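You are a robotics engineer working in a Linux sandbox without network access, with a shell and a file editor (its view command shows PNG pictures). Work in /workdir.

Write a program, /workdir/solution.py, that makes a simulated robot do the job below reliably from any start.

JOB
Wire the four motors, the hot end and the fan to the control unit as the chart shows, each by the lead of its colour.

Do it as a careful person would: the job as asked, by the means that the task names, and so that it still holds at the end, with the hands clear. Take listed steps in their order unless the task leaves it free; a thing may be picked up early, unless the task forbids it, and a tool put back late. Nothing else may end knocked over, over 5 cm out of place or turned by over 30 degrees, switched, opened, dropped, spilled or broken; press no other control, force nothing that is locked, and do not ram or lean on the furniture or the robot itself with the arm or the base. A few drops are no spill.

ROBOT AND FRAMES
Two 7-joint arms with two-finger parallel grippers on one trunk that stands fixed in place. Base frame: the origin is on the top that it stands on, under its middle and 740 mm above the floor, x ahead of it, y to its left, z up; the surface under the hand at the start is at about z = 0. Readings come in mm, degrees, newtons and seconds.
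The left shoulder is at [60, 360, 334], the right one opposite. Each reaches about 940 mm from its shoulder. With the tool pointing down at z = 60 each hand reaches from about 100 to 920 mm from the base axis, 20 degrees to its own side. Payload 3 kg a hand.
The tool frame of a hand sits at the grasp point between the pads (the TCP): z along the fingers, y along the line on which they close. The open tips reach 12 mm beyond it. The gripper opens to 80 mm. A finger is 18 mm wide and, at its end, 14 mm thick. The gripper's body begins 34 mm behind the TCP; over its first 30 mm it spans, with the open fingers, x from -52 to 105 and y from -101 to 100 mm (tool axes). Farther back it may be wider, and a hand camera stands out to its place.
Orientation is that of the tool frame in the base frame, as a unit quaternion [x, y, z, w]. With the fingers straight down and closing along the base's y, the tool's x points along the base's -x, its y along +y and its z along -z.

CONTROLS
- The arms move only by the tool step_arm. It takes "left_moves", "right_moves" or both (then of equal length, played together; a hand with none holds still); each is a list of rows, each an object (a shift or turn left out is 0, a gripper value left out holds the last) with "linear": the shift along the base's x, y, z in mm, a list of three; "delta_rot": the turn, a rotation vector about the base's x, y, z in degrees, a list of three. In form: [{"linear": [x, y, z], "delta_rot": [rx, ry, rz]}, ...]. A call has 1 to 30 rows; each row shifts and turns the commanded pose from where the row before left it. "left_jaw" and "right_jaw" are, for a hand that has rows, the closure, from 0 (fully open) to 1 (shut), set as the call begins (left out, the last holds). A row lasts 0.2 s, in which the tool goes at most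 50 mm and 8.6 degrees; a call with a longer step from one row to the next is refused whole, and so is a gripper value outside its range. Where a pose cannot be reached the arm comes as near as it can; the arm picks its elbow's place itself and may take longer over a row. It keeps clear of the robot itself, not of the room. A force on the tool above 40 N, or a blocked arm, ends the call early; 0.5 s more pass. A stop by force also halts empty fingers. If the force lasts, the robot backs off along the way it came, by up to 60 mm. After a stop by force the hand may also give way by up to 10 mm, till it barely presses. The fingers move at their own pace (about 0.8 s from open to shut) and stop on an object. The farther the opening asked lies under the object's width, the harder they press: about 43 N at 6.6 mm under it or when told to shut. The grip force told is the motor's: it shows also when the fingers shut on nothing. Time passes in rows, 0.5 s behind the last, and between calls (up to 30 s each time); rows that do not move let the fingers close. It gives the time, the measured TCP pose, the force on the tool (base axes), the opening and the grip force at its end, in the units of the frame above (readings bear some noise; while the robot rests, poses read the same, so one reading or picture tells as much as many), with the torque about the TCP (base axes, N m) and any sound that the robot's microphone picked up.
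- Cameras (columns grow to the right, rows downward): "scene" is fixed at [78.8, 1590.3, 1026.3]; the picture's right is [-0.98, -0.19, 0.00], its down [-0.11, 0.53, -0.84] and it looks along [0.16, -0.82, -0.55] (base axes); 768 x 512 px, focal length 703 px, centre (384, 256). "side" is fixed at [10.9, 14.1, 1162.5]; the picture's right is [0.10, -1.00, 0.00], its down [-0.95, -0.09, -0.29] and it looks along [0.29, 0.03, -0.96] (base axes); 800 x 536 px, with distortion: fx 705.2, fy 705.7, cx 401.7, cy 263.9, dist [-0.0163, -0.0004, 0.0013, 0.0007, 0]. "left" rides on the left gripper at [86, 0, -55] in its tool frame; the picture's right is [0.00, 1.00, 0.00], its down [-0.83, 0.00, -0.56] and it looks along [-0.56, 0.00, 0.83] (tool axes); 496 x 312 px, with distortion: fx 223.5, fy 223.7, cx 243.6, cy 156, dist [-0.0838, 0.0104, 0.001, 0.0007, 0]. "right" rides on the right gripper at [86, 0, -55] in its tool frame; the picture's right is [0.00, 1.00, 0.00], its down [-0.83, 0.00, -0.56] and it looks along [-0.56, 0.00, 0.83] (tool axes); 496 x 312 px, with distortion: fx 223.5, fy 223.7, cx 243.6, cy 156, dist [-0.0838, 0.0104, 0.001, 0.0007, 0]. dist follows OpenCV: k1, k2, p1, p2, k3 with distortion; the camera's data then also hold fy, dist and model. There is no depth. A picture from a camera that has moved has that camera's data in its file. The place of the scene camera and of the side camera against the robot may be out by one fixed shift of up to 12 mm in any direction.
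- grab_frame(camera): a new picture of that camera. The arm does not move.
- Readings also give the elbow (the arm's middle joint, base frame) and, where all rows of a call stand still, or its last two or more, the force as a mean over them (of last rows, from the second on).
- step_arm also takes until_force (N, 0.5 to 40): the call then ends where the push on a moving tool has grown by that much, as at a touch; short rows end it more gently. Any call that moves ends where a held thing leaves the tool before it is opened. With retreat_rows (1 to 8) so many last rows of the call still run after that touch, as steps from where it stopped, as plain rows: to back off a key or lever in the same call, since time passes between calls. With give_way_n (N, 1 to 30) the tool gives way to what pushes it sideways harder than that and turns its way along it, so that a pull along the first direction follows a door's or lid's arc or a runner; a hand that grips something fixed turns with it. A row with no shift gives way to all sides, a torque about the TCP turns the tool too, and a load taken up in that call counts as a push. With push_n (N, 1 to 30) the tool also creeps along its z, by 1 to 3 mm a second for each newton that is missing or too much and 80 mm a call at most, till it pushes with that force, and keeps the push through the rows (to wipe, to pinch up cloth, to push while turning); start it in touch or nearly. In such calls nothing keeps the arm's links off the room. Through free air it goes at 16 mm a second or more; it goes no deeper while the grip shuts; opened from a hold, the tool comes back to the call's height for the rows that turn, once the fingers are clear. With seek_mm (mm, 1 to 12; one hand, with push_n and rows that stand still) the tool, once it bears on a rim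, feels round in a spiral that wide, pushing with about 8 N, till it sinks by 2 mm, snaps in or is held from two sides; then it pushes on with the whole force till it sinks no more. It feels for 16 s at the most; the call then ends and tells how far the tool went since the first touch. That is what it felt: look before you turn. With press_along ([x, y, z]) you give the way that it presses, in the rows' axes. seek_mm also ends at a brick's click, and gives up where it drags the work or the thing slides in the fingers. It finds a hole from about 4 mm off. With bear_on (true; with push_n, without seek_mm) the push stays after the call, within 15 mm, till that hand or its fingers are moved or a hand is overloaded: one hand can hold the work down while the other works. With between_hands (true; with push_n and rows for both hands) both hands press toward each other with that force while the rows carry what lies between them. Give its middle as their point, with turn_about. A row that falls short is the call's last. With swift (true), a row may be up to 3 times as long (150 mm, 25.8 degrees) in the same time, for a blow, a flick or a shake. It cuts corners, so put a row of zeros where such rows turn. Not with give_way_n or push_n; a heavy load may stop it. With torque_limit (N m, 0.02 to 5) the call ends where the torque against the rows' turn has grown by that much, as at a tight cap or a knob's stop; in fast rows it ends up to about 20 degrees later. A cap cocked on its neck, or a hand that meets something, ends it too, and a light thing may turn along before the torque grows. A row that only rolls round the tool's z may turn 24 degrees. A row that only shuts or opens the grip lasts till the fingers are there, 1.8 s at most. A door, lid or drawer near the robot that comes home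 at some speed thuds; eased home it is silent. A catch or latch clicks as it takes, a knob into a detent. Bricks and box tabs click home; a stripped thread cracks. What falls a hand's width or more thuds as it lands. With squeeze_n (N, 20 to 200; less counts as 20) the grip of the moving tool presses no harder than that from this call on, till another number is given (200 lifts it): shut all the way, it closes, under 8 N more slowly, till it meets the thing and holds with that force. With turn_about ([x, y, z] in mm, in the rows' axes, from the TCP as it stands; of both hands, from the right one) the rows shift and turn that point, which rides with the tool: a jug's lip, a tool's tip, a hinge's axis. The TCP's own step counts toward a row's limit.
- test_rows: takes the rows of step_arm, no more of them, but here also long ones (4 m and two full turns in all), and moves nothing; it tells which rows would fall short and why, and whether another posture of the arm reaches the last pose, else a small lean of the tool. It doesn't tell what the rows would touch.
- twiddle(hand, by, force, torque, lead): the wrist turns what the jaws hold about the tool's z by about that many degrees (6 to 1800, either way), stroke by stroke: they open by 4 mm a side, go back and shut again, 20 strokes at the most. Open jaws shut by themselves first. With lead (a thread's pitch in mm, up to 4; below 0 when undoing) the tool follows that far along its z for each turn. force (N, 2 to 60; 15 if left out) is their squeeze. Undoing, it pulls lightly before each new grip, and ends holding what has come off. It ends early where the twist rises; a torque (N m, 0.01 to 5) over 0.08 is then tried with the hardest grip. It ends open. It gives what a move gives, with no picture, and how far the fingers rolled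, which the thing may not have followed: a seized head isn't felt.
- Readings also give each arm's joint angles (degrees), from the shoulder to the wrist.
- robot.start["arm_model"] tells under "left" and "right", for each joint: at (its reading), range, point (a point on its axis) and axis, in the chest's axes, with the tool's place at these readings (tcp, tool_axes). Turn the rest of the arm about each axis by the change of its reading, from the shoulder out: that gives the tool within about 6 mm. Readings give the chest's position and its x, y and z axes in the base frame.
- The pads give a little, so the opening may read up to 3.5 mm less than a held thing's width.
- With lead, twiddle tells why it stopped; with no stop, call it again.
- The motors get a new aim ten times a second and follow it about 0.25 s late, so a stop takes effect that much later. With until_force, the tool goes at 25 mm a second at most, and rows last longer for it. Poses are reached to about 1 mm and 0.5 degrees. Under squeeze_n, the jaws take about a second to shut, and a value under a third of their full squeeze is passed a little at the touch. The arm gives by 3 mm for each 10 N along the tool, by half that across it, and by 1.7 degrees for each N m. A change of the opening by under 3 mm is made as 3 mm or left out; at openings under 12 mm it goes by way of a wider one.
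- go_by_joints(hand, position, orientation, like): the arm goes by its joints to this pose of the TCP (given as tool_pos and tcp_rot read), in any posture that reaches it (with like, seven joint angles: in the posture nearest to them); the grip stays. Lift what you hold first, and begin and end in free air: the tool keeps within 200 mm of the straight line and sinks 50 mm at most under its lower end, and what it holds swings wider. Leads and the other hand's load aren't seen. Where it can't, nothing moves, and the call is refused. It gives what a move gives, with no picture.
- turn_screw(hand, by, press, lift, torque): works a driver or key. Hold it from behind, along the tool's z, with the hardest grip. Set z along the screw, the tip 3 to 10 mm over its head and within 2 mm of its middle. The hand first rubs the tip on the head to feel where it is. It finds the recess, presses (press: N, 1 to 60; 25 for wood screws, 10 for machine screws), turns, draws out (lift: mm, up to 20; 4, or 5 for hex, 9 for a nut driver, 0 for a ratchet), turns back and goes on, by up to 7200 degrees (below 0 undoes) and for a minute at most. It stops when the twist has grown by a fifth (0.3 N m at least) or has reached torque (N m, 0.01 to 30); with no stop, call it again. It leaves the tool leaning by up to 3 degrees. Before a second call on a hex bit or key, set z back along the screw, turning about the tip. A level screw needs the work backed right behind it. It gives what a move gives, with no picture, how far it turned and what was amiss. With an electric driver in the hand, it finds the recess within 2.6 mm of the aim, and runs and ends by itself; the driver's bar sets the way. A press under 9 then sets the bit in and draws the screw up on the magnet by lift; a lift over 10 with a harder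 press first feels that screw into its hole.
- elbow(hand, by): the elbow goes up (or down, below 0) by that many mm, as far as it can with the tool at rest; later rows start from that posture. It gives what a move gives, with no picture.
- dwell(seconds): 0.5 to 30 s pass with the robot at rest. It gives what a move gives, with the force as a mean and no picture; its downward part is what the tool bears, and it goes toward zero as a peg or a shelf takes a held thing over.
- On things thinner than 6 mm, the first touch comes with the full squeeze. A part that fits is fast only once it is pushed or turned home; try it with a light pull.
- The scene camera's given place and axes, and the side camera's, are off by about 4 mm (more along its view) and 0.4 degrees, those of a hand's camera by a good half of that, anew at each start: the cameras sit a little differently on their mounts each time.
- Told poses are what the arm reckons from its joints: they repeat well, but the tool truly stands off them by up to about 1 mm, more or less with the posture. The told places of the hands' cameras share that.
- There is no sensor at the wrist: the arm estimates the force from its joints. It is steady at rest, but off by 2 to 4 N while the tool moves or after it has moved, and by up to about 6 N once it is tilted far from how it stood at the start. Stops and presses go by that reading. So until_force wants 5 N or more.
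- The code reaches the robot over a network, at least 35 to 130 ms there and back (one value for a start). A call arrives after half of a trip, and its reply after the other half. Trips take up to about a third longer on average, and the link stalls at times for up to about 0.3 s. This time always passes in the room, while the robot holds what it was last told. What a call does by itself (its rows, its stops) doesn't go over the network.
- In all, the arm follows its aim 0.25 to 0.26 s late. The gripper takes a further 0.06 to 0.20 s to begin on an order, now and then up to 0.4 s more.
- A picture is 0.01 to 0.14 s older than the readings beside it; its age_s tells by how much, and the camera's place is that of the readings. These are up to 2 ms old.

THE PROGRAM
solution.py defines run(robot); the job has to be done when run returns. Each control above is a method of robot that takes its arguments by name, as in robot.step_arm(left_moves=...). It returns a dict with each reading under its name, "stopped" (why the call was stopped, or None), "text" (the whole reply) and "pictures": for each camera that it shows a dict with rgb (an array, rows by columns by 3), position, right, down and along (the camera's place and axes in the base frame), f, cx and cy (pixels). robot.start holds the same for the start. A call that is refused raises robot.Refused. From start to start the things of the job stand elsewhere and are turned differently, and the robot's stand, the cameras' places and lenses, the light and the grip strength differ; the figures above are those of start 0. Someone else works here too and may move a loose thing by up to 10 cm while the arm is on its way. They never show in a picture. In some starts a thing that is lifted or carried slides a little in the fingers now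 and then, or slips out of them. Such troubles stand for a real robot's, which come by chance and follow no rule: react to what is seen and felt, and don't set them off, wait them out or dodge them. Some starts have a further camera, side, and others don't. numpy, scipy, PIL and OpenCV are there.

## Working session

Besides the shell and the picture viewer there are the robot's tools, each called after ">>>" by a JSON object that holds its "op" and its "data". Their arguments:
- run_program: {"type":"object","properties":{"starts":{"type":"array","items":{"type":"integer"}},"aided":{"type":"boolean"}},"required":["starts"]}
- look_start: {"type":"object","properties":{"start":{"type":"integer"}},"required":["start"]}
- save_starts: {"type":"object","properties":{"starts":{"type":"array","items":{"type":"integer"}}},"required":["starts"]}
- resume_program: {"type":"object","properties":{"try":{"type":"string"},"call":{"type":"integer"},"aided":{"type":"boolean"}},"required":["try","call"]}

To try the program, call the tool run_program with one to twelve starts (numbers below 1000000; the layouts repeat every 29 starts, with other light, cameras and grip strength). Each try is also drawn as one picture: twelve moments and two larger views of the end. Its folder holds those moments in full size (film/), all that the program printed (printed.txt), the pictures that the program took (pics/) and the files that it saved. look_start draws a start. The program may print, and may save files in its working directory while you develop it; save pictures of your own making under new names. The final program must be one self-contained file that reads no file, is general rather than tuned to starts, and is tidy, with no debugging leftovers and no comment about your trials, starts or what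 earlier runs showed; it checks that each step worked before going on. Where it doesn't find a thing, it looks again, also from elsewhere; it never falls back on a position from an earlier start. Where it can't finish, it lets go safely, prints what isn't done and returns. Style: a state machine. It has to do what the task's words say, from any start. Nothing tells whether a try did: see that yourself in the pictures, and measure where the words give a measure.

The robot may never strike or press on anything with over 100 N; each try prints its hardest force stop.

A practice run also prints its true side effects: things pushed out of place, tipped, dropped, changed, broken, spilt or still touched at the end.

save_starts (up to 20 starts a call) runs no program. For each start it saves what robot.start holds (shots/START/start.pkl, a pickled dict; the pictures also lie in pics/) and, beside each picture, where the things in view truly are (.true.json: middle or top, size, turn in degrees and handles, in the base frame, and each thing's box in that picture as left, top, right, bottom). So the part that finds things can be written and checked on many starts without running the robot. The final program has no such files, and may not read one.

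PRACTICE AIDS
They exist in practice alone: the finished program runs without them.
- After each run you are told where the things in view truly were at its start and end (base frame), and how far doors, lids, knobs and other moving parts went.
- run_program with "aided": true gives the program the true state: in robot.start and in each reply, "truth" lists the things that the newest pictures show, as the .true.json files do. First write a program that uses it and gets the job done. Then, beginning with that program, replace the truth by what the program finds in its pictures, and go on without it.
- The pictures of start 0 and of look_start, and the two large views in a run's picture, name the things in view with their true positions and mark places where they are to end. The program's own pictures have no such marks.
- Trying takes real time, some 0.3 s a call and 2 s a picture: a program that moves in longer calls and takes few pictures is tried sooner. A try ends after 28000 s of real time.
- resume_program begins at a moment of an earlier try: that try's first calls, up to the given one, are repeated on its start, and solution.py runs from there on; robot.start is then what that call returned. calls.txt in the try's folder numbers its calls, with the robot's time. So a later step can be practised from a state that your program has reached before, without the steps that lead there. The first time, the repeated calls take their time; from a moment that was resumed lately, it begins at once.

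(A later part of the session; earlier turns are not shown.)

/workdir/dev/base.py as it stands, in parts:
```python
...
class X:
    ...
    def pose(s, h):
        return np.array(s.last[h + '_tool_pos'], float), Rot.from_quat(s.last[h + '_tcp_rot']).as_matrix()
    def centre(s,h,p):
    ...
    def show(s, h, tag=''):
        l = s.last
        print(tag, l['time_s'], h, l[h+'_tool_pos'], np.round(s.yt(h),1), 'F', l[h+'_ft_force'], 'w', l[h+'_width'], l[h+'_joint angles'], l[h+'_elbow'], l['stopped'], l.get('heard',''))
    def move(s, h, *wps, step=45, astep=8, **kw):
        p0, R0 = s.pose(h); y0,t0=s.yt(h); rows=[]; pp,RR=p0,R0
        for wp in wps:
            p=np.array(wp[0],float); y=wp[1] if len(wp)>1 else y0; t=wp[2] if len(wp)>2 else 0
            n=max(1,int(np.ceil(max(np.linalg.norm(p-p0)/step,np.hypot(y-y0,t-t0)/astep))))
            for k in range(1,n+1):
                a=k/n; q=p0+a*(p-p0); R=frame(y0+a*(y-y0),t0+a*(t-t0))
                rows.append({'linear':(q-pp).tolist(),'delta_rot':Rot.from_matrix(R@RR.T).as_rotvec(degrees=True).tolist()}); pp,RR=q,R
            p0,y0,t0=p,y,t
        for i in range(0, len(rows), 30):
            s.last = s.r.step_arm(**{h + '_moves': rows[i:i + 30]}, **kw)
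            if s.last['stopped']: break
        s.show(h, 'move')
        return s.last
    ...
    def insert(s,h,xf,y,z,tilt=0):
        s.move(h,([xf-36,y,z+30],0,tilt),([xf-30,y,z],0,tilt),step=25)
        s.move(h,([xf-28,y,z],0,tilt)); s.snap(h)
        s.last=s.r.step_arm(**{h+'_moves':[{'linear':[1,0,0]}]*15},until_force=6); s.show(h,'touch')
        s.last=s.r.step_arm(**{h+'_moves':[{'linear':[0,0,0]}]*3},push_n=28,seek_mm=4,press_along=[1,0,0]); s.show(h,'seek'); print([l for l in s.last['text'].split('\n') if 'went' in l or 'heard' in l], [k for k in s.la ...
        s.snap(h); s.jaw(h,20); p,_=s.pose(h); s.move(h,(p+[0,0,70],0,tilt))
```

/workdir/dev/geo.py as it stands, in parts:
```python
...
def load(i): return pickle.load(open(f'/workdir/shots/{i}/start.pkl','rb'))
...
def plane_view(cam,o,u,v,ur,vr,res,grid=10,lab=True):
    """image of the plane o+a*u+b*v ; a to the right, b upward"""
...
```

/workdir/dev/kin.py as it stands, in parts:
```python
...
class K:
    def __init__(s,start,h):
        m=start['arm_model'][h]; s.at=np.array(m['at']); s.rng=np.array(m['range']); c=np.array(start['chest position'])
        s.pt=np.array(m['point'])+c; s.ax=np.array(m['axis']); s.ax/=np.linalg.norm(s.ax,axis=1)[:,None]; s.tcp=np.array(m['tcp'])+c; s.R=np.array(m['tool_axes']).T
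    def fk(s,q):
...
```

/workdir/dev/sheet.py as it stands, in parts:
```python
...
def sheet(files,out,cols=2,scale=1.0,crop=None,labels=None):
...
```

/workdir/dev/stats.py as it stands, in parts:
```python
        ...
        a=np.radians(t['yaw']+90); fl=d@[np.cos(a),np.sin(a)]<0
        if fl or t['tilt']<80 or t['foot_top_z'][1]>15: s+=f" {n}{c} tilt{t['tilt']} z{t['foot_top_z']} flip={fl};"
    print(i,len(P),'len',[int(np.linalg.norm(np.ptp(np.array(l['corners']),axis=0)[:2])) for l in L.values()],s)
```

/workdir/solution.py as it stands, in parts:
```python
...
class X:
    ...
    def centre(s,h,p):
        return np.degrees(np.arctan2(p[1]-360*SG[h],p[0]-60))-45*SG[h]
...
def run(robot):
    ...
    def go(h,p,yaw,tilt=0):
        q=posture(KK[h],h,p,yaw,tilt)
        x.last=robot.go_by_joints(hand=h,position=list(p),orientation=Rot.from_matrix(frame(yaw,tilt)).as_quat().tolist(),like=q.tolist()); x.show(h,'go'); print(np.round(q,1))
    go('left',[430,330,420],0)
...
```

View /workdir/view/a.png

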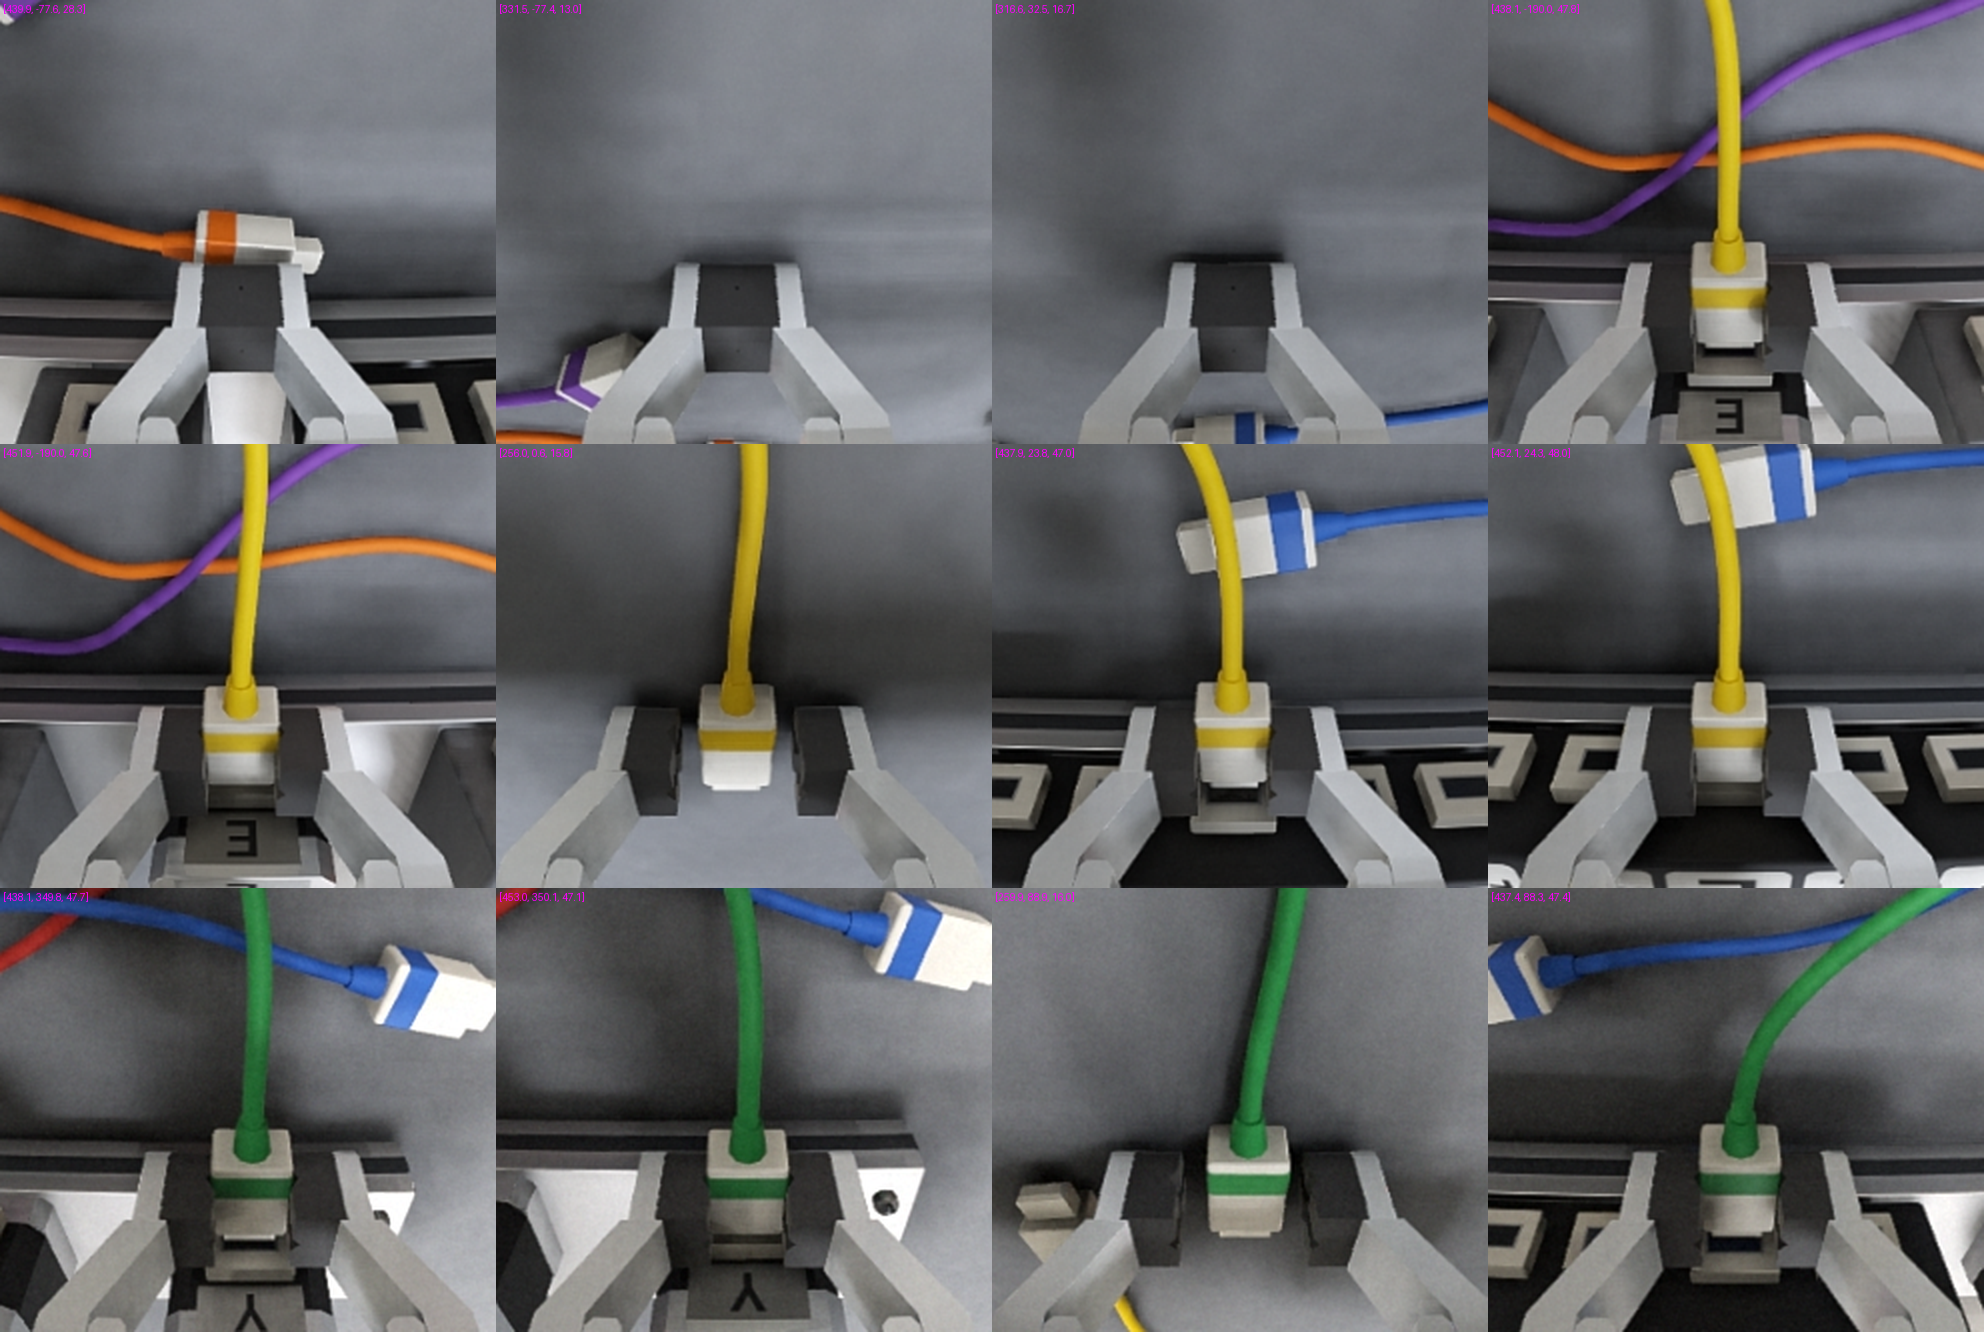

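```bash
mkdir -p /workdir/dev/parts; cd /workdir; cat > dev/parts/10_geometry.py <<'EOF'
"""Wire the four motors, the hot end and the fan of the test rig to its control unit.

Lengths are in mm and angles in degrees. A yaw is the direction in which a plug's tongue
points, or in which the hand would push a plug that it holds; 0 is the base's x.
"""
from collections import namedtuple

import cv2
import numpy as np
from scipy import ndimage, optimize
from scipy.sparse import csr_matrix
from scipy.sparse.csgraph import dijkstra
from scipy.spatial import cKDTree
from scipy.spatial.transform import Rotation

# --------------------------------------------------------------------------- the job

# The wiring chart: a lead's hue, the places of its two sockets along the rig (measured from
# the control unit's middle), the width of its tongues and the hand on its device's side.
Wire = namedtuple('Wire', 'name hue device unit tongue hand')
CHART = {
    'red': Wire('motor X', 0, 150, 80, 12, 'left'),
    'green': Wire('motor Y', 135, 310, 48, 12, 'left'),
    'blue': Wire('motor Z', 215, 230, 16, 12, 'left'),
    'yellow': Wire('motor E', 52, -230, -16, 12, 'right'),
    'orange': Wire('hot end', 25, -310, -48, 8, 'right'),
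    'purple': Wire('fan', 275, -150, -80, 8, 'right'),
}
COLOURS = list(CHART)
SIDES = {'left': 1, 'right': -1}

SOCKET_Z = 37.0                 # height of the sockets' middles
PLUG_Z = 5.5                    # height of the middle of a plug that lies flat
PLUG_HALF = np.array([12.0, 8.0, 5.5])
TONGUE = 8.0                    # length of a plug's tongue
UP = np.array([0.0, 0.0, 1.0])


class Setback(Exception):
    """A step did not work out."""


# --------------------------------------------------------------------------- geometry

def turn(yaw=0.0, pitch=0.0, roll=0.0):
    """The axes of a thing that points along yaw, with its nose raised by pitch."""
    (cy, cp, cr), (sy, sp, sr) = (f(np.radians([yaw, pitch, roll])) for f in (np.cos, np.sin))
    return (np.array([[cy, -sy, 0], [sy, cy, 0], [0, 0, 1]])
            @ np.array([[cp, 0, -sp], [0, 1, 0], [sp, 0, cp]])
            @ np.array([[1, 0, 0], [0, cr, -sr], [0, sr, cr]]))


def ahead(yaw):
    return np.array([np.cos(np.radians(yaw)), np.sin(np.radians(yaw)), 0.0])


def bearing(vector):
    return np.degrees(np.arctan2(vector[1], vector[0]))


def unwrap(angle, near=0.0):
    return (angle - near + 180) % 360 - 180 + near


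def at_height(point, z):
    return np.array([point[0], point[1], z], float)


def span(a, b):
    """Distance over the table."""
    return float(np.hypot(a[0] - b[0], a[1] - b[1]))


def lattice(*ranges):
    """All combinations of the given coordinates, as rows."""
    return np.stack(np.meshgrid(*ranges, indexing='ij'), -1).reshape(-1, len(ranges)).astype(float)


class Pose(namedtuple('Pose', 'p yaw tilt', defaults=(0.0, 0.0))):
    """A pose of the tool: fingers down, camera behind, finger tips swung forward by tilt."""

    @property
    def axes(self):
        return turn(self.yaw, self.tilt) * [-1, 1, -1]

    def shifted(self, shift):
        return self._replace(p=self.p + shift)

    def toward(self, other, share):
        return Pose(*(a + share * (b - a) for a, b in zip(self, other)))


class Rig:
    """The rig and what stands round it. Its origin is on the table under the middle of the
    control unit's sockets; x leads into the sockets."""

    HALF_LENGTH = 368
    WALL = -620
    # Boxes as x from, x to, y from, y to, top: plate, unit, devices, pulleys, fan, hot end.
    BOXES = np.array(
        [(4, 90, -HALF_LENGTH, HALF_LENGTH, 20), (0, 90, -104, 104, 61)]
        + [(0, 60, w.device - 22, w.device + 22, 61) for w in CHART.values()]
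        + [(20, 38, w.device - 12, w.device + 12, 81) for w in CHART.values() if w.tongue == 12]
        + [(39, 56, -172, -128, 101), (29, 56, -324, -296, 103)], float)

    def __init__(self, x, y, yaw):
        self.origin, self.yaw, self.axes = np.array([x, y, 0.0]), yaw, turn(yaw)

    def world(self, local):
        return np.asarray(local, float) @ self.axes.T + self.origin

    def local(self, points):
        return (np.asarray(points, float) - self.origin) @ self.axes

    def socket(self, colour, end):
        return self.world([0, getattr(CHART[colour], end), SOCKET_Z])

    def touches(self, points, margin):
        """Does a point come within margin of the rig, the chart behind it or the wall?"""
        x, y, z = self.local(points).T[:, :, None]
        x0, x1, y0, y1, top = self.BOXES.T
        rig = (x > x0 - margin) & (x < x1 + margin) & (y > y0 - margin) & (y < y1 + margin) \
            & (z < top + margin)
        chart = (x > 80 + 0.35 * z - margin) & (abs(y) < 340) & (z < 320)
        return bool(rig.any() or chart.any() or (y < self.WALL + 15 + margin).any())

EOF
cat > dev/parts/20_arm.py <<'EOF'

# --------------------------------------------------------------------------- the arms

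class Arm:
    """An arm with its hand: a model to try moves on, and the moves themselves."""

    # Points on the hand's outside, in the tool frame: fingers, body, motor block, camera, wrist.
    HULL = np.vstack([
        lattice([-9, 9], [-27, -9, 9, 27], [12, -12]),
        lattice([-22, 0, 22], np.linspace(-101, 101, 15), [-34]),
        lattice([-30, 30], [-101, 101], [-90]),
        lattice([-52, -37], [-16, 0, 16], [-44]),
        lattice([60, 85, 105], [-24, 0, 24], [-38]),
        lattice([-60, 60], [-60, 60], [-150, -300])])
    STILL = [{'linear': [0, 0, 0]}]

    def __init__(self, robot, name):
        self.robot, self.name, self.side = robot, name, SIDES[name]
        self.reading = robot.start
        self.rig = None
        model, chest = robot.start['arm_model'][name], np.array(robot.start['chest position'])
        self.rest = np.array(model['at'])
        self.limits = np.array(model['range']).T
        self.pivots = np.array(model['point']) + chest
        self.hinges = np.array(model['axis']) / np.linalg.norm(model['axis'], axis=1)[:, None]
        self.rest_tcp = np.array(model['tcp']) + chest
        self.rest_axes = np.array(model['tool_axes']).T
        self.shoulder = self.pivots[0]

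    # ---- readings

    def read(self, what):
        return self.reading[f'{self.name}_{what}']

    @property
    def joints(self):
        return np.array(self.read('joint angles'))

    @property
    def axes(self):
        return Rotation.from_quat(self.read('tcp_rot')).as_matrix()

    @property
    def pose(self):
        p, axes = np.array(self.read('tool_pos')), self.axes
        yaw = unwrap(bearing(axes[:, 1]) - 90, self.easy_yaw(p))
        return Pose(p, yaw, np.degrees(np.arctan2(axes[:, 2] @ ahead(yaw), -axes[2, 2])))

    # ---- the model

    def easy_yaw(self, p):
        """The yaw at p with the wrist in the middle of its range."""
        return bearing(p - self.shoulder) + self.side * self.limits[:, 6].mean()

    def chain(self, joints):
        """The tool's place and axes and the joints' places and axes in this posture."""
        turns = Rotation.from_rotvec(self.hinges * np.radians(joints - self.rest)[:, None])
        axes, shift, pivots, hinges = np.eye(3), np.zeros(3), [], []
        for pivot, hinge, rotation in zip(self.pivots, self.hinges, turns.as_matrix()):
            pivots.append(axes @ pivot + shift)
            hinges.append(axes @ hinge)
            shift = shift + axes @ (pivot - rotation @ pivot)
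            axes = axes @ rotation
        return axes @ self.rest_tcp + shift, axes @ self.rest_axes, np.array(pivots), np.array(hinges)

    def follow(self, joints, pose, rounds=3):
        """The nearest posture with the tool at pose, or None if that is out of range."""
        goal = pose.axes
        for _ in range(rounds):
            tcp, axes, pivots, hinges = self.chain(joints)
            jacobian = np.vstack([np.cross(hinges, tcp - pivots).T / 1000, hinges.T])
            error = np.r_[(pose.p - tcp) / 1000, Rotation.from_matrix(goal @ axes.T).as_rotvec()]
            step = np.degrees(jacobian.T @ np.linalg.solve(jacobian @ jacobian.T + 1e-6 * np.eye(6), error))
            joints = joints + step * min(1.0, 25 / max(abs(step).max(), 1e-9))
            if abs(step).max() < 0.5:
                break
        inside = (joints > self.limits[0] + 3).all() and (joints < self.limits[1] - 3).all()
        return joints if inside and abs(step).max() < 3 and joints[3] > 45 else None

    def posture(self, pose):
        """A posture for pose with the elbow up, or None."""
        azimuth = bearing(pose.p - self.shoulder)
        seed = np.array([-self.side * azimuth, 0, 0, 140, 0, 40, self.side * (pose.yaw - azimuth)])
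        return self.follow(seed, pose, rounds=15)

    def is_free(self, joints, margin):
        """Does the arm keep off the rig, the chart, the wall and the post between the arms?"""
        if joints is None:
            return False
        tcp, axes, pivots, _ = self.chain(joints)
        hull = tcp + self.HULL @ axes.T
        if ((hull[:, 0] < 85 + margin) & (abs(hull[:, 1]) < 60 + margin)).any():
            return False
        return self.rig is None or not (self.rig.touches(hull, margin)
                                        or self.rig.local(pivots[3:])[:, 1].min() < Rig.WALL + 105)

    @staticmethod
    def steps(start, poses, stride):
        """Poses a row apart, in straight lines from start through poses."""
        out = []
        for pose in poses:
            count = max(np.linalg.norm(pose.p - start.p) / stride,
                        np.hypot(pose.yaw - start.yaw, pose.tilt - start.tilt) / 7.5)
            count = int(count) + 1
            out += [start.toward(pose, (k + 1) / count) for k in range(count)]
            start = pose
        return out

    def can_glide(self, poses, margin=4.0):
        """Can the tool start at the first pose and go through the others in straight lines?"""
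        joints = self.posture(poses[0])
        for pose in [poses[0]] + self.steps(poses[0], poses[1:], 45):
            if joints is not None:
                joints = self.follow(joints, pose)
            if not self.is_free(joints, margin):
                return False
        return True

    def route(self, joints, start, goal, depth=2):
        """Stations (pose, posture) between which the arm can go by its joints, or None."""
        end = self.posture(goal)
        if not self.is_free(end, 2):
            return None
        if all(self.is_free(joints + share * (end - joints), 8) for share in np.linspace(0.1, 0.9, 9)):
            return [(goal, end)]
        if depth:
            middle = start.toward(goal, 0.5)
            outward = max(0.0, 330 - span(middle.p, self.shoulder))
            middle = middle.shifted(outward * ahead(bearing(middle.p - self.shoulder)) + 30 * UP)
            first = self.route(joints, start, middle, depth - 1)
            second = first and self.route(first[-1][1], middle, goal, depth - 1)
            if second:
                return first + second
        return None

    # ---- moves

    def call(self, control, **arguments):
        try:
            self.reading = getattr(self.robot, control)(**arguments)
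        except self.robot.Refused as refusal:
            raise Setback(f'the {self.name} arm refused a move: {refusal}') from None
        return self.reading

    def play(self, rows, **options):
        return self.call('step_arm', **{f'{self.name}_moves': rows}, **options)

    def check_arrival(self, pose):
        if self.reading['stopped'] or np.linalg.norm(self.pose.p - pose.p) > 8:
            raise Setback(f'the {self.name} arm did not arrive: {self.reading["stopped"] or "out of reach"}')

    def travel(self, pose):
        """Go to pose through free air, and end in a fresh posture."""
        stations = self.route(self.joints, self.pose, pose)
        if stations is None:
            raise Setback(f'the {self.name} arm has no free way')
        for station, joints in stations:
            self.call('go_by_joints', hand=self.name, position=station.p.tolist(), like=joints.tolist(),
                      orientation=Rotation.from_matrix(station.axes).as_quat().tolist())
            self.check_arrival(station)

    def glide(self, *poses, stride=45.0, until_force=None):
        """Go through poses in straight lines. With until_force, tell whether a touch ended it."""
        rows, p, axes = [], self.pose.p, self.axes
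        for pose in self.steps(self.pose, poses, stride):
            rows.append({'linear': (pose.p - p).tolist(),
                         'delta_rot': Rotation.from_matrix(pose.axes @ axes.T).as_rotvec(degrees=True).tolist()})
            p, axes = pose.p, pose.axes
        options = {'until_force': until_force} if until_force else {}
        for first in range(0, len(rows), 30):
            if self.play(rows[first:first + 30], **options)['stopped']:
                break
        if until_force and self.reading['stopped']:
            return True
        self.check_arrival(poses[-1])
        return False

    def grip(self, opening):
        """Drive the jaws to this opening and tell where they stopped."""
        self.play(self.STILL, **{f'{self.name}_jaw': 1 - opening / 80})
        return self.read('width')

EOF
cat > dev/parts/exp_common.py <<'EOF'

import pickle, time
_n=[0]
def snap(arm, tag, cam=None, extra=None):
    cam=cam or arm.name
    r=arm.robot.grab_frame(camera=cam)
    d={'pic':r['pictures'][cam],'truth':r.get('truth'),'hand':arm.name,'tag':tag,'extra':extra,
       'state':{k:v for k,v in arm.reading.items() if k not in('pictures','truth','arm_model')}}
    pickle.dump(d,open(f'd{_n[0]:03d}_{tag}.pkl','wb')); _n[0]+=1
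    return d
def things(d):
    t=d['truth']; return t['things'] if isinstance(t,dict) else t
def show(arm,tag):
    l=arm.reading; p=arm.pose
    print(tag,l['time_s'],arm.name,p.p,round(p.yaw,1),round(p.tilt,1),'F',arm.read('ft_force'),'w',arm.read('width'),arm.joints,(l['stopped'] or '')[:60],l.get('heard',''))
EOF
python3 - <<'EOF'
import json
for i in (0,1,5):
    for c in ('side','scene','left','right'):
        t=json.load(open(f'/workdir/shots/{i}/pics/000_{c}.true.json'))
        print(i,c,set(x['name'] for x in t['things']))
EOF
grep -v -E "plug|lead" runs/010_start0/printed.txt | tail -5; cat shots/0/pics/000_scene.true.json | python3 -c "
import json,sys
for t in json.load(sys.stdin)['things']:
    if 'plug' not in t['name'] and 'lead' not in t['name']: print(t)"
```

```text
0 side {'yellow plug', 'blue plug', 'purple lead', 'red lead', 'yellow lead', 'orange lead', 'green lead', 'blue lead', 'red plug', 'green plug', 'orange plug'}
0 scene {'yellow plug', 'blue plug', 'purple lead', 'red lead', 'yellow lead', 'orange lead', 'green lead', 'blue lead', 'red plug', 'green plug', 'orange plug'}
0 left {'yellow plug', 'blue plug', 'purple lead', 'red lead', 'yellow lead', 'orange lead', 'green lead', 'blue lead', 'red plug', 'green plug', 'orange plug'}
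0 right {'yellow plug', 'blue plug', 'purple lead', 'red lead', 'yellow lead', 'orange lead', 'green lead', 'blue lead', 'red plug', 'green plug', 'orange plug'}
1 side {'yellow plug', 'blue plug', 'purple lead', 'red lead', 'yellow lead', 'orange lead', 'green lead', 'blue lead', 'red plug', 'green plug', 'orange plug'}
1 scene {'yellow plug', 'blue plug', 'purple lead', 'red lead', 'yellow lead', 'orange lead', 'green lead', 'blue lead', 'red plug', 'green plug', 'orange plug'}
1 left {'yellow plug', 'blue plug', 'purple lead', 'red lead', 'yellow lead', 'orange lead', 'green lead', 'blue lead', 'red plug', 'green plug', 'orange plug'}
1 right {'yellow plug', 'blue plug', 'purple lead', 'red lead', 'yellow lead', 'orange lead', 'green lead', 'blue lead', 'red plug', 'green plug', 'orange plug'}
5 side {'yellow plug', 'blue plug', 'purple lead', 'red lead', 'yellow lead', 'orange lead', 'green lead', 'blue lead', 'red plug', 'green plug', 'orange plug'}
5 scene {'yellow plug', 'blue plug', 'purple lead', 'red lead', 'yellow lead', 'orange lead', 'green lead', 'blue lead', 'red plug', 'green plug', 'orange plug'}
5 left {'yellow plug', 'blue plug', 'purple lead', 'red lead', 'yellow lead', 'orange lead', 'green lead', 'blue lead', 'red plug', 'green plug', 'orange plug'}
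5 right {'yellow plug', 'blue plug', 'purple lead', 'red lead', 'yellow lead', 'orange lead', 'green lead', 'blue lead', 'red plug', 'green plug', 'orange plug'}
go 96.2 right [299.9, -300.2, 166.1] [  0.1 -34. ] F [0.6, 0.8, -0.1] w 79.9 [11.9, -13.6, -1.9, 159.9, 5.7, 67.3, 6.2] [66.0, -361.0, 661.1] None 
[ 12.7 -13.5  -2.7 159.9   5.5  67.2   6.6]
go 98.4 right [430.3, -329.9, 419.5] [ 0.2 -0.1] F [0.8, 0.6, -0.6] w 79.9 [4.7, -34.1, -0.1, 138.4, 0.0, 75.7, 4.4] [-48.0, -368.8, 642.0] None 
[  4.6 -34.2  -0.  138.5  -0.   75.7   4.6]
real 50.67684555053711
```

```bash
cd /workdir; python3 -c "
import sys,glob; sys.path.insert(0,'dev')
from geo import *; from sheet import *
ims=[plane_view(snap('010',n),(466,40,59),(0,-1,0),(1,0,0),(-130,130),(-20,110),0.3) for n in (0,4)]
ims+=[plane_view(load(i)['pictures']['left'],(466,40,59),(0,-1,0),(1,0,0),(-130,130),(-20,110),0.3) for i in (0,)]
ims+=[plane_view(load(i)['pictures']['side'],(466,40,59),(0,-1,0),(1,0,0),(-130,130),(-20,110),0.3) for i in (0,)]
sheet(ims,'view/a.png',cols=2)
"
```

```text
(no output)
```

View /workdir/view/a.png

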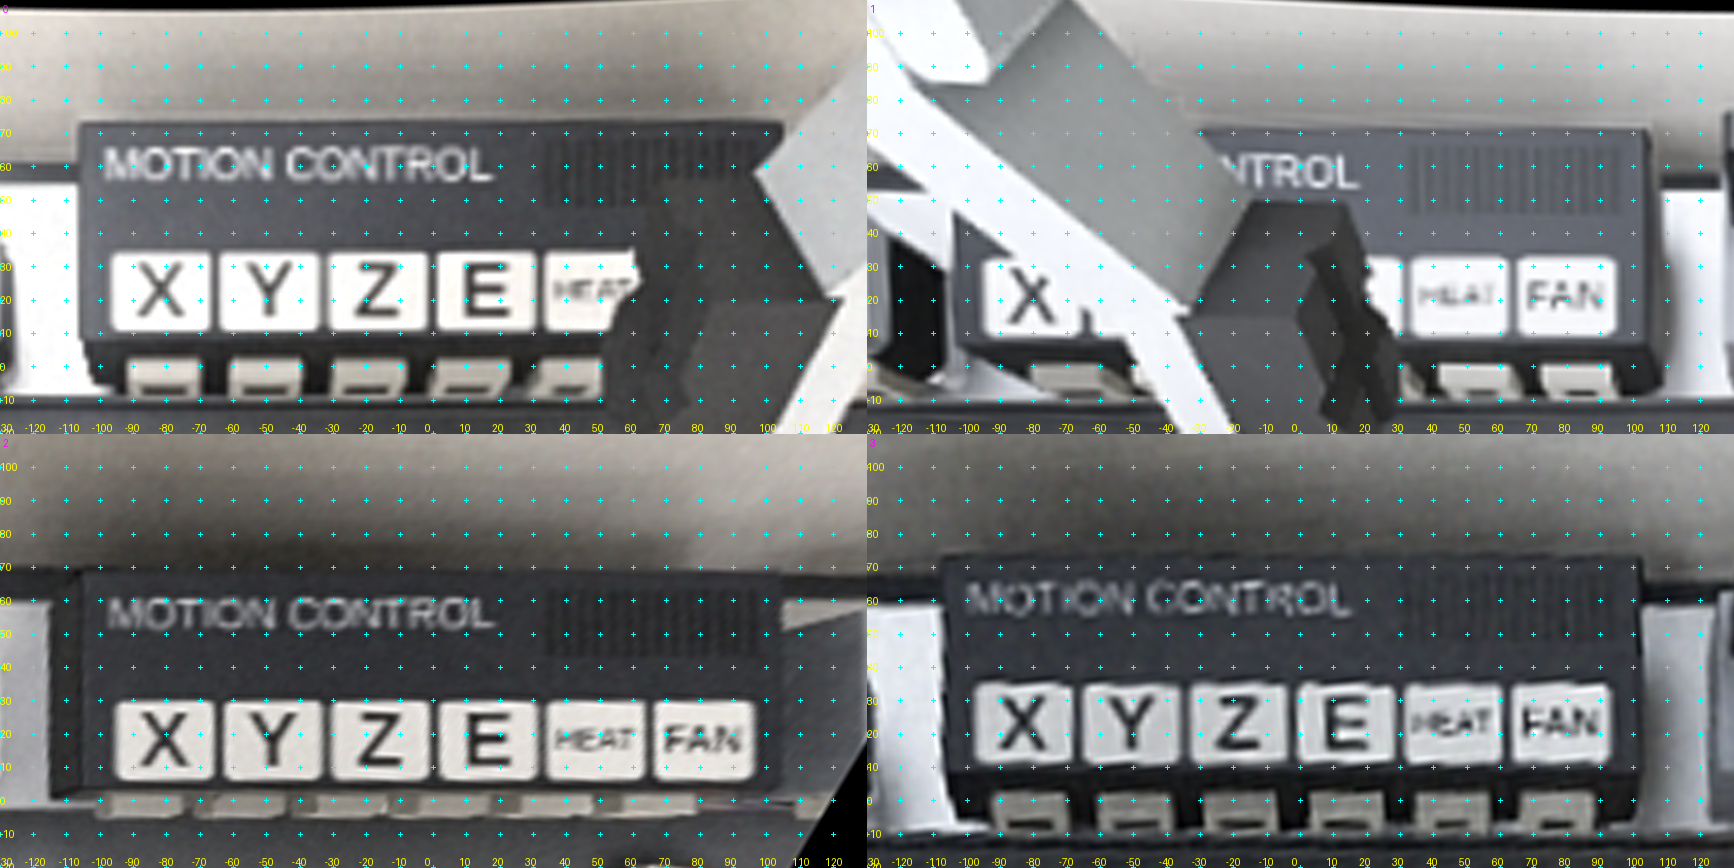

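```bash
cd /workdir; cat > dev/parts/30_view.py <<'EOF'

# --------------------------------------------------------------------------- seeing

class View:
    """A hand camera's picture, white-balanced, and the map from the room into it."""

    def __init__(self, picture, shift=0.0):
        self.origin = np.array(picture['position']) + shift
        self.axes = np.array([picture['right'], picture['down'], picture['along']])
        self.focus = np.array([picture['f'], picture.get('fy', picture['f'])])
        self.centre = np.array([picture['cx'], picture['cy']])
        self.dist = picture.get('dist', [0] * 5)
        rgb = picture['rgb'].astype(np.float32) + 1
        pixels = rgb[::4, ::4].reshape(-1, 3)
        grey = pixels[(pixels.min(1) > 0.7 * pixels.max(1)) & (pixels.max(1) < 240)]
        cast = np.median(grey / grey.mean(1, keepdims=True), axis=0) if len(grey) else 1
        self.rgb = (rgb / cast).astype(np.float32)
        self.white = self.rgb.min(2)
        self.size = np.array(self.white.shape[::-1])

    def project(self, points):
        local = (points - self.origin) @ self.axes.T
        depth = np.maximum(local[..., 2], 1e-3)
        x, y = (np.clip(local[..., k] / depth, -1.8, 1.8) for k in (0, 1))
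        k1, k2, p1, p2, k3 = self.dist
        r2 = x * x + y * y
        gain = 1 + r2 * (k1 + r2 * (k2 + r2 * k3))
        bent = np.stack([x * gain + 2 * p1 * x * y + p2 * (r2 + 2 * x * x),
                         y * gain + p1 * (r2 + 2 * y * y) + 2 * p2 * x * y], -1)
        return bent * self.focus + self.centre

    def shows(self, points, border=4):
        pixel = self.project(points)
        return ((pixel > border) & (pixel < self.size - 1 - border)).all(-1)

    def sample(self, image, points):
        """The image's values at a two-dimensional array of points in the room."""
        pixel = self.project(points).astype(np.float32)
        return cv2.remap(image, pixel[..., 0], pixel[..., 1], cv2.INTER_LINEAR, borderMode=cv2.BORDER_REPLICATE)


def spot_unit(view):
    """Find the control unit by its row of white labels. Gives (match from 0 to 1, Rig)."""
    cell, top = 2.0, 59.0
    x, y = np.meshgrid(np.arange(4, 70, cell), np.arange(-104, 105, cell), indexing='ij')
    labels = (abs(x - 21.5) < 11.5) & (abs(y) < 96) & (abs((y % 32) - 16) < 15)
    template = cv2.GaussianBlur(labels.astype(np.float32), (0, 0), 0.8)
    xs, ys = np.arange(-250, 250, cell), np.arange(-450, 450, cell)
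    grid = lattice(xs, ys, [top]).reshape(len(xs), len(ys), 3)
    best = (0.0, None)
    for yaw in range(-12, 13, 2):
        points = grid @ turn(yaw).T + at_height(view.origin, 0)
        flat = np.where(view.shows(points), view.sample(view.white, points), 120).astype(np.float32)
        match = cv2.matchTemplate(flat, template, cv2.TM_CCOEFF_NORMED)
        row, column = np.unravel_index(match.argmax(), match.shape)
        if match[row, column] > best[0]:
            origin = points[row, column] - turn(yaw) @ [x[0, 0], y[0, 0], 0]
            best = (float(match[row, column]), Rig(origin[0], origin[1], yaw))
    return best

EOF
cat > dev/exp_collect.py <<'EOF'

def run(robot):
    t0=time.time()
    A={h:Arm(robot,h) for h in SIDES}; rng=np.random.default_rng(int(abs(robot.start['left_tool_pos'][0])*10))
    found=[]
    for h,a in A.items():
        a.glide(a.pose.shifted(70*UP))
    for h,a in A.items():
        a.travel(Pose(np.array([480.,250*a.side,330]),0,-34)); d=snap(a,'first'); found.append(spot_unit(View(d['pic'])))
    print([(round(s,2),r.origin,r.yaw) for s,r in found]); rig=max(found,key=lambda f:f[0])[1]
    for a in A.values(): a.rig=rig
    home={h:Pose(rig.world([-36,290*a.side,330]),0,-34) for h,a in A.items()}
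    for h,a in A.items():
        a.travel(home[h]); d=snap(a,'survey')
    for h,a in A.items():
        for y in (230,40):
            a.travel(Pose(rig.world([-20,y*a.side,130]),0,0)); a.glide(Pose(rig.world([-20,y*a.side,100]),0,0)); d=snap(a,'rig'); a.glide(a.pose.shifted(30*UP))
        done=0
        cands=[t for t in things(d) if t['name'].endswith('plug')]
        cands.sort(key=lambda t:-t['foot_top_z'][1]+rng.random()*3)
        for t in cands:
            c=np.array(t['centre'])
            if a.side*(c[1]-rig.origin[1])<-40 or done>=2: continue
            t=min([u for u in things(d) if u['name']==t['name']],key=lambda u:span(u['centre'],c)); c=np.array(t['centre'])
            yaw=unwrap(t['yaw']+90,a.easy_yaw(c)); g=rng.uniform(1,9); tilt=rng.choice([0,0,6]); z=rng.uniform(15.5,18)
            P=lambda zz:Pose(at_height(c-g*ahead(yaw),zz),yaw,tilt)
            if not a.can_glide([P(130),P(z)]): continue
            try:
                a.travel(P(130)); a.grip(26); snap(a,'pre130',extra=t)
                a.glide(P(50)); snap(a,'pre50',extra=t)
                a.glide(P(z+10)); a.glide(P(z),stride=5); a.grip(0); show(a,'grasp'); snap(a,'grasp',extra=t)
                a.glide(P(60)); snap(a,'held',extra=t); a.glide(P(z+1),stride=20); a.grip(26); a.glide(P(130)); d=snap(a,'after',extra=t)
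                done+=1
            except Setback as e:
                print(e); a.grip(26); a.glide(a.pose.shifted(100*UP))
        a.grip(80); a.travel(home[h])
    print('real',time.time()-t0,a.reading['time_s'])
EOF
cat dev/parts/[0-9]*.py dev/parts/exp_common.py dev/exp_collect.py > solution.py; python3 - <<'EOF'
import sys; sys.path.insert(0,'/workdir'); sys.path.insert(0,'/workdir/dev')
import solution as S, geo, time, numpy as np
for n in (0,1,4,5):
    t=time.time(); s,r=S.spot_unit(S.View(geo.snap('010',n))); print(n,round(s,2),r.origin,r.yaw,time.time()-t)
for i in range(29):
    s,r=S.spot_unit(S.View(geo.load(i)['pictures']['left'])); print(i,round(s,2),r.origin.round(),r.yaw,end='; ')
class R: start=geo.load(0)
a=S.Arm(R,'left'); a.rig=S.Rig(466,40,0); print(a.pose)
t=time.time(); print(a.route(a.joints,a.pose,S.Pose(np.array([480.,250,330]),0,-34)),time.time()-t)
t=time.time(); print(a.can_glide([S.Pose(np.array([296.,168,130]),-103,6),S.Pose(np.array([296.,168,16]),-103,6)]),time.time()-t)
EOF
```

```text
0 0.69 [534.91132451 243.8412485    0.        ] -6 0.23230528831481934
1 0.68 [534.40226758 511.65220471   0.        ] -6 0.19821906089782715
4 0.7 [533.85698295  12.00698575   0.        ] -6 0.19143366813659668
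5 0.75 [549.18648731 -60.15050818   0.        ] -6 0.19820094108581543
0 0.85 [462.  40.   0.] 0; 1 0.82 [ 461. -160.    0.] 0; 2 0.88 [459. -62.   0.] 0; 3 0.7 [700. 350.   0.] 0; 4 0.66 [495. 298.   0.] 0; 5 0.83 [465. -60.   0.] 0; 6 0.7 [699. 392.   0.] 0; 7 0.81 [461.  39.   0.] 0; 8 0.88 [462.  86.   0.] 0; 9 0.89 [465.  90.   0.] 0; 10 0.87 [466.  41.   0.] 0; 11 0.82 [463.  -8.   0.] 0; 12 0.81 [466.  88.   0.] 0; 13 0.88 [468. -62.   0.] 0; 14 0.89 [468.  41.   0.] 0; 15 0.85 [463. -61.   0.] 0; 16 0.84 [466.  40.   0.] 0; 17 0.72 [699. 328.   0.] 0; 18 0.91 [465.  41.   0.] 0; 19 0.73 [702. 358.   0.] 0; 20 0.68 [505. 287.   0.] 0; 21 0.87 [504. 293.   0.] 0; 22 0.87 [459.  35.   0.] 0; 23 0.89 [466. -57.   0.] 0; 24 0.72 [705. 354.   0.] 0; 25 0.74 [495. 305.   0.] 0; 26 0.76 [504. 238.   0.] 0; 27 0.92 [462.  92.   0.] 0; 28 0.67 [ 468. -156.    0.] 0; Pose(p=array([524.1, 234.1, 289.8]), yaw=np.float64(0.0), tilt=np.float64(0.11459152082900123))
[(Pose(p=array([480., 250., 330.]), yaw=0, tilt=-34), array([ 13.20356509,   1.91992822,  -1.74385568, 114.55643086,
         6.47976897,  96.95471743,  10.30353857]))] 0.002581357955932617
False 0.0008633136749267578
```

```bash
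cd /workdir; python3 - <<'EOF'
import re
p='dev/parts/30_view.py'; s=open(p).read()
s=s.replace("def __init__(self, picture, shift=0.0):\n","def __init__(self, picture, shift=0.0):\n")
s=s.replace("""        self.size = np.array(self.white.shape[::-1])
""","""        self.size = np.array(self.white.shape[::-1])
        self.finger_row = self.centre[1] + 0.26 * self.focus[1]
""")
s=s.replace("""    def shows(self, points, border=4):
        pixel = self.project(points)
        return ((pixel > border) & (pixel < self.size - 1 - border)).all(-1)
""","""    def shows(self, points):
        \"\"\"Which points lie in the picture, clear of the part that the fingers may hide?\"\"\"
        pixel = self.project(points)
        return ((pixel > 2) & (pixel < [self.size[0] - 3, self.finger_row])).all(-1)
""")
open(p,'w').write(s)
EOF
sed -i 's/\[480.,250\*a.side,330\]/[500.,250*a.side,340]/' dev/exp_collect.py
cat dev/parts/[0-9]*.py dev/parts/exp_common.py dev/exp_collect.py > solution.py; python3 - <<'EOF'
import sys; sys.path.insert(0,'/workdir'); sys.path.insert(0,'/workdir/dev')
import solution as S, geo, time, numpy as np
class R: start=geo.load(0)
a=S.Arm(R,'left')
for tilt in (0,6,-34):
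  for z in (16,50,90,130,200,300,400,450):
    ok=[r for r in range(150,900,5) if a.posture(S.Pose(np.array([60.+r,360,z]),0,tilt)) is not None]
    print(tilt,z,ok[0],ok[-1],len(ok)*5-(ok[-1]-ok[0]+5),end=' | ')
  print()
EOF
```

```text
0 16 290 785 0 | 0 50 305 790 0 | 0 90 315 795 0 | 0 130 320 795 0 | 0 200 310 790 0 | 0 300 240 775 0 | 0 400 150 740 0 | 0 450 150 720 0 | 
6 16 305 805 0 | 6 50 325 810 0 | 6 90 335 815 0 | 6 130 340 815 0 | 6 200 335 815 0 | 6 300 275 800 0 | 6 400 150 765 0 | 6 450 150 745 0 | 
-34 16 170 660 0 | -34 50 180 660 0 | -34 90 190 665 0 | -34 130 190 665 0 | -34 200 170 660 0 | -34 300 150 640 0 | -34 400 150 605 0 | -34 450 150 580 0 | 
```

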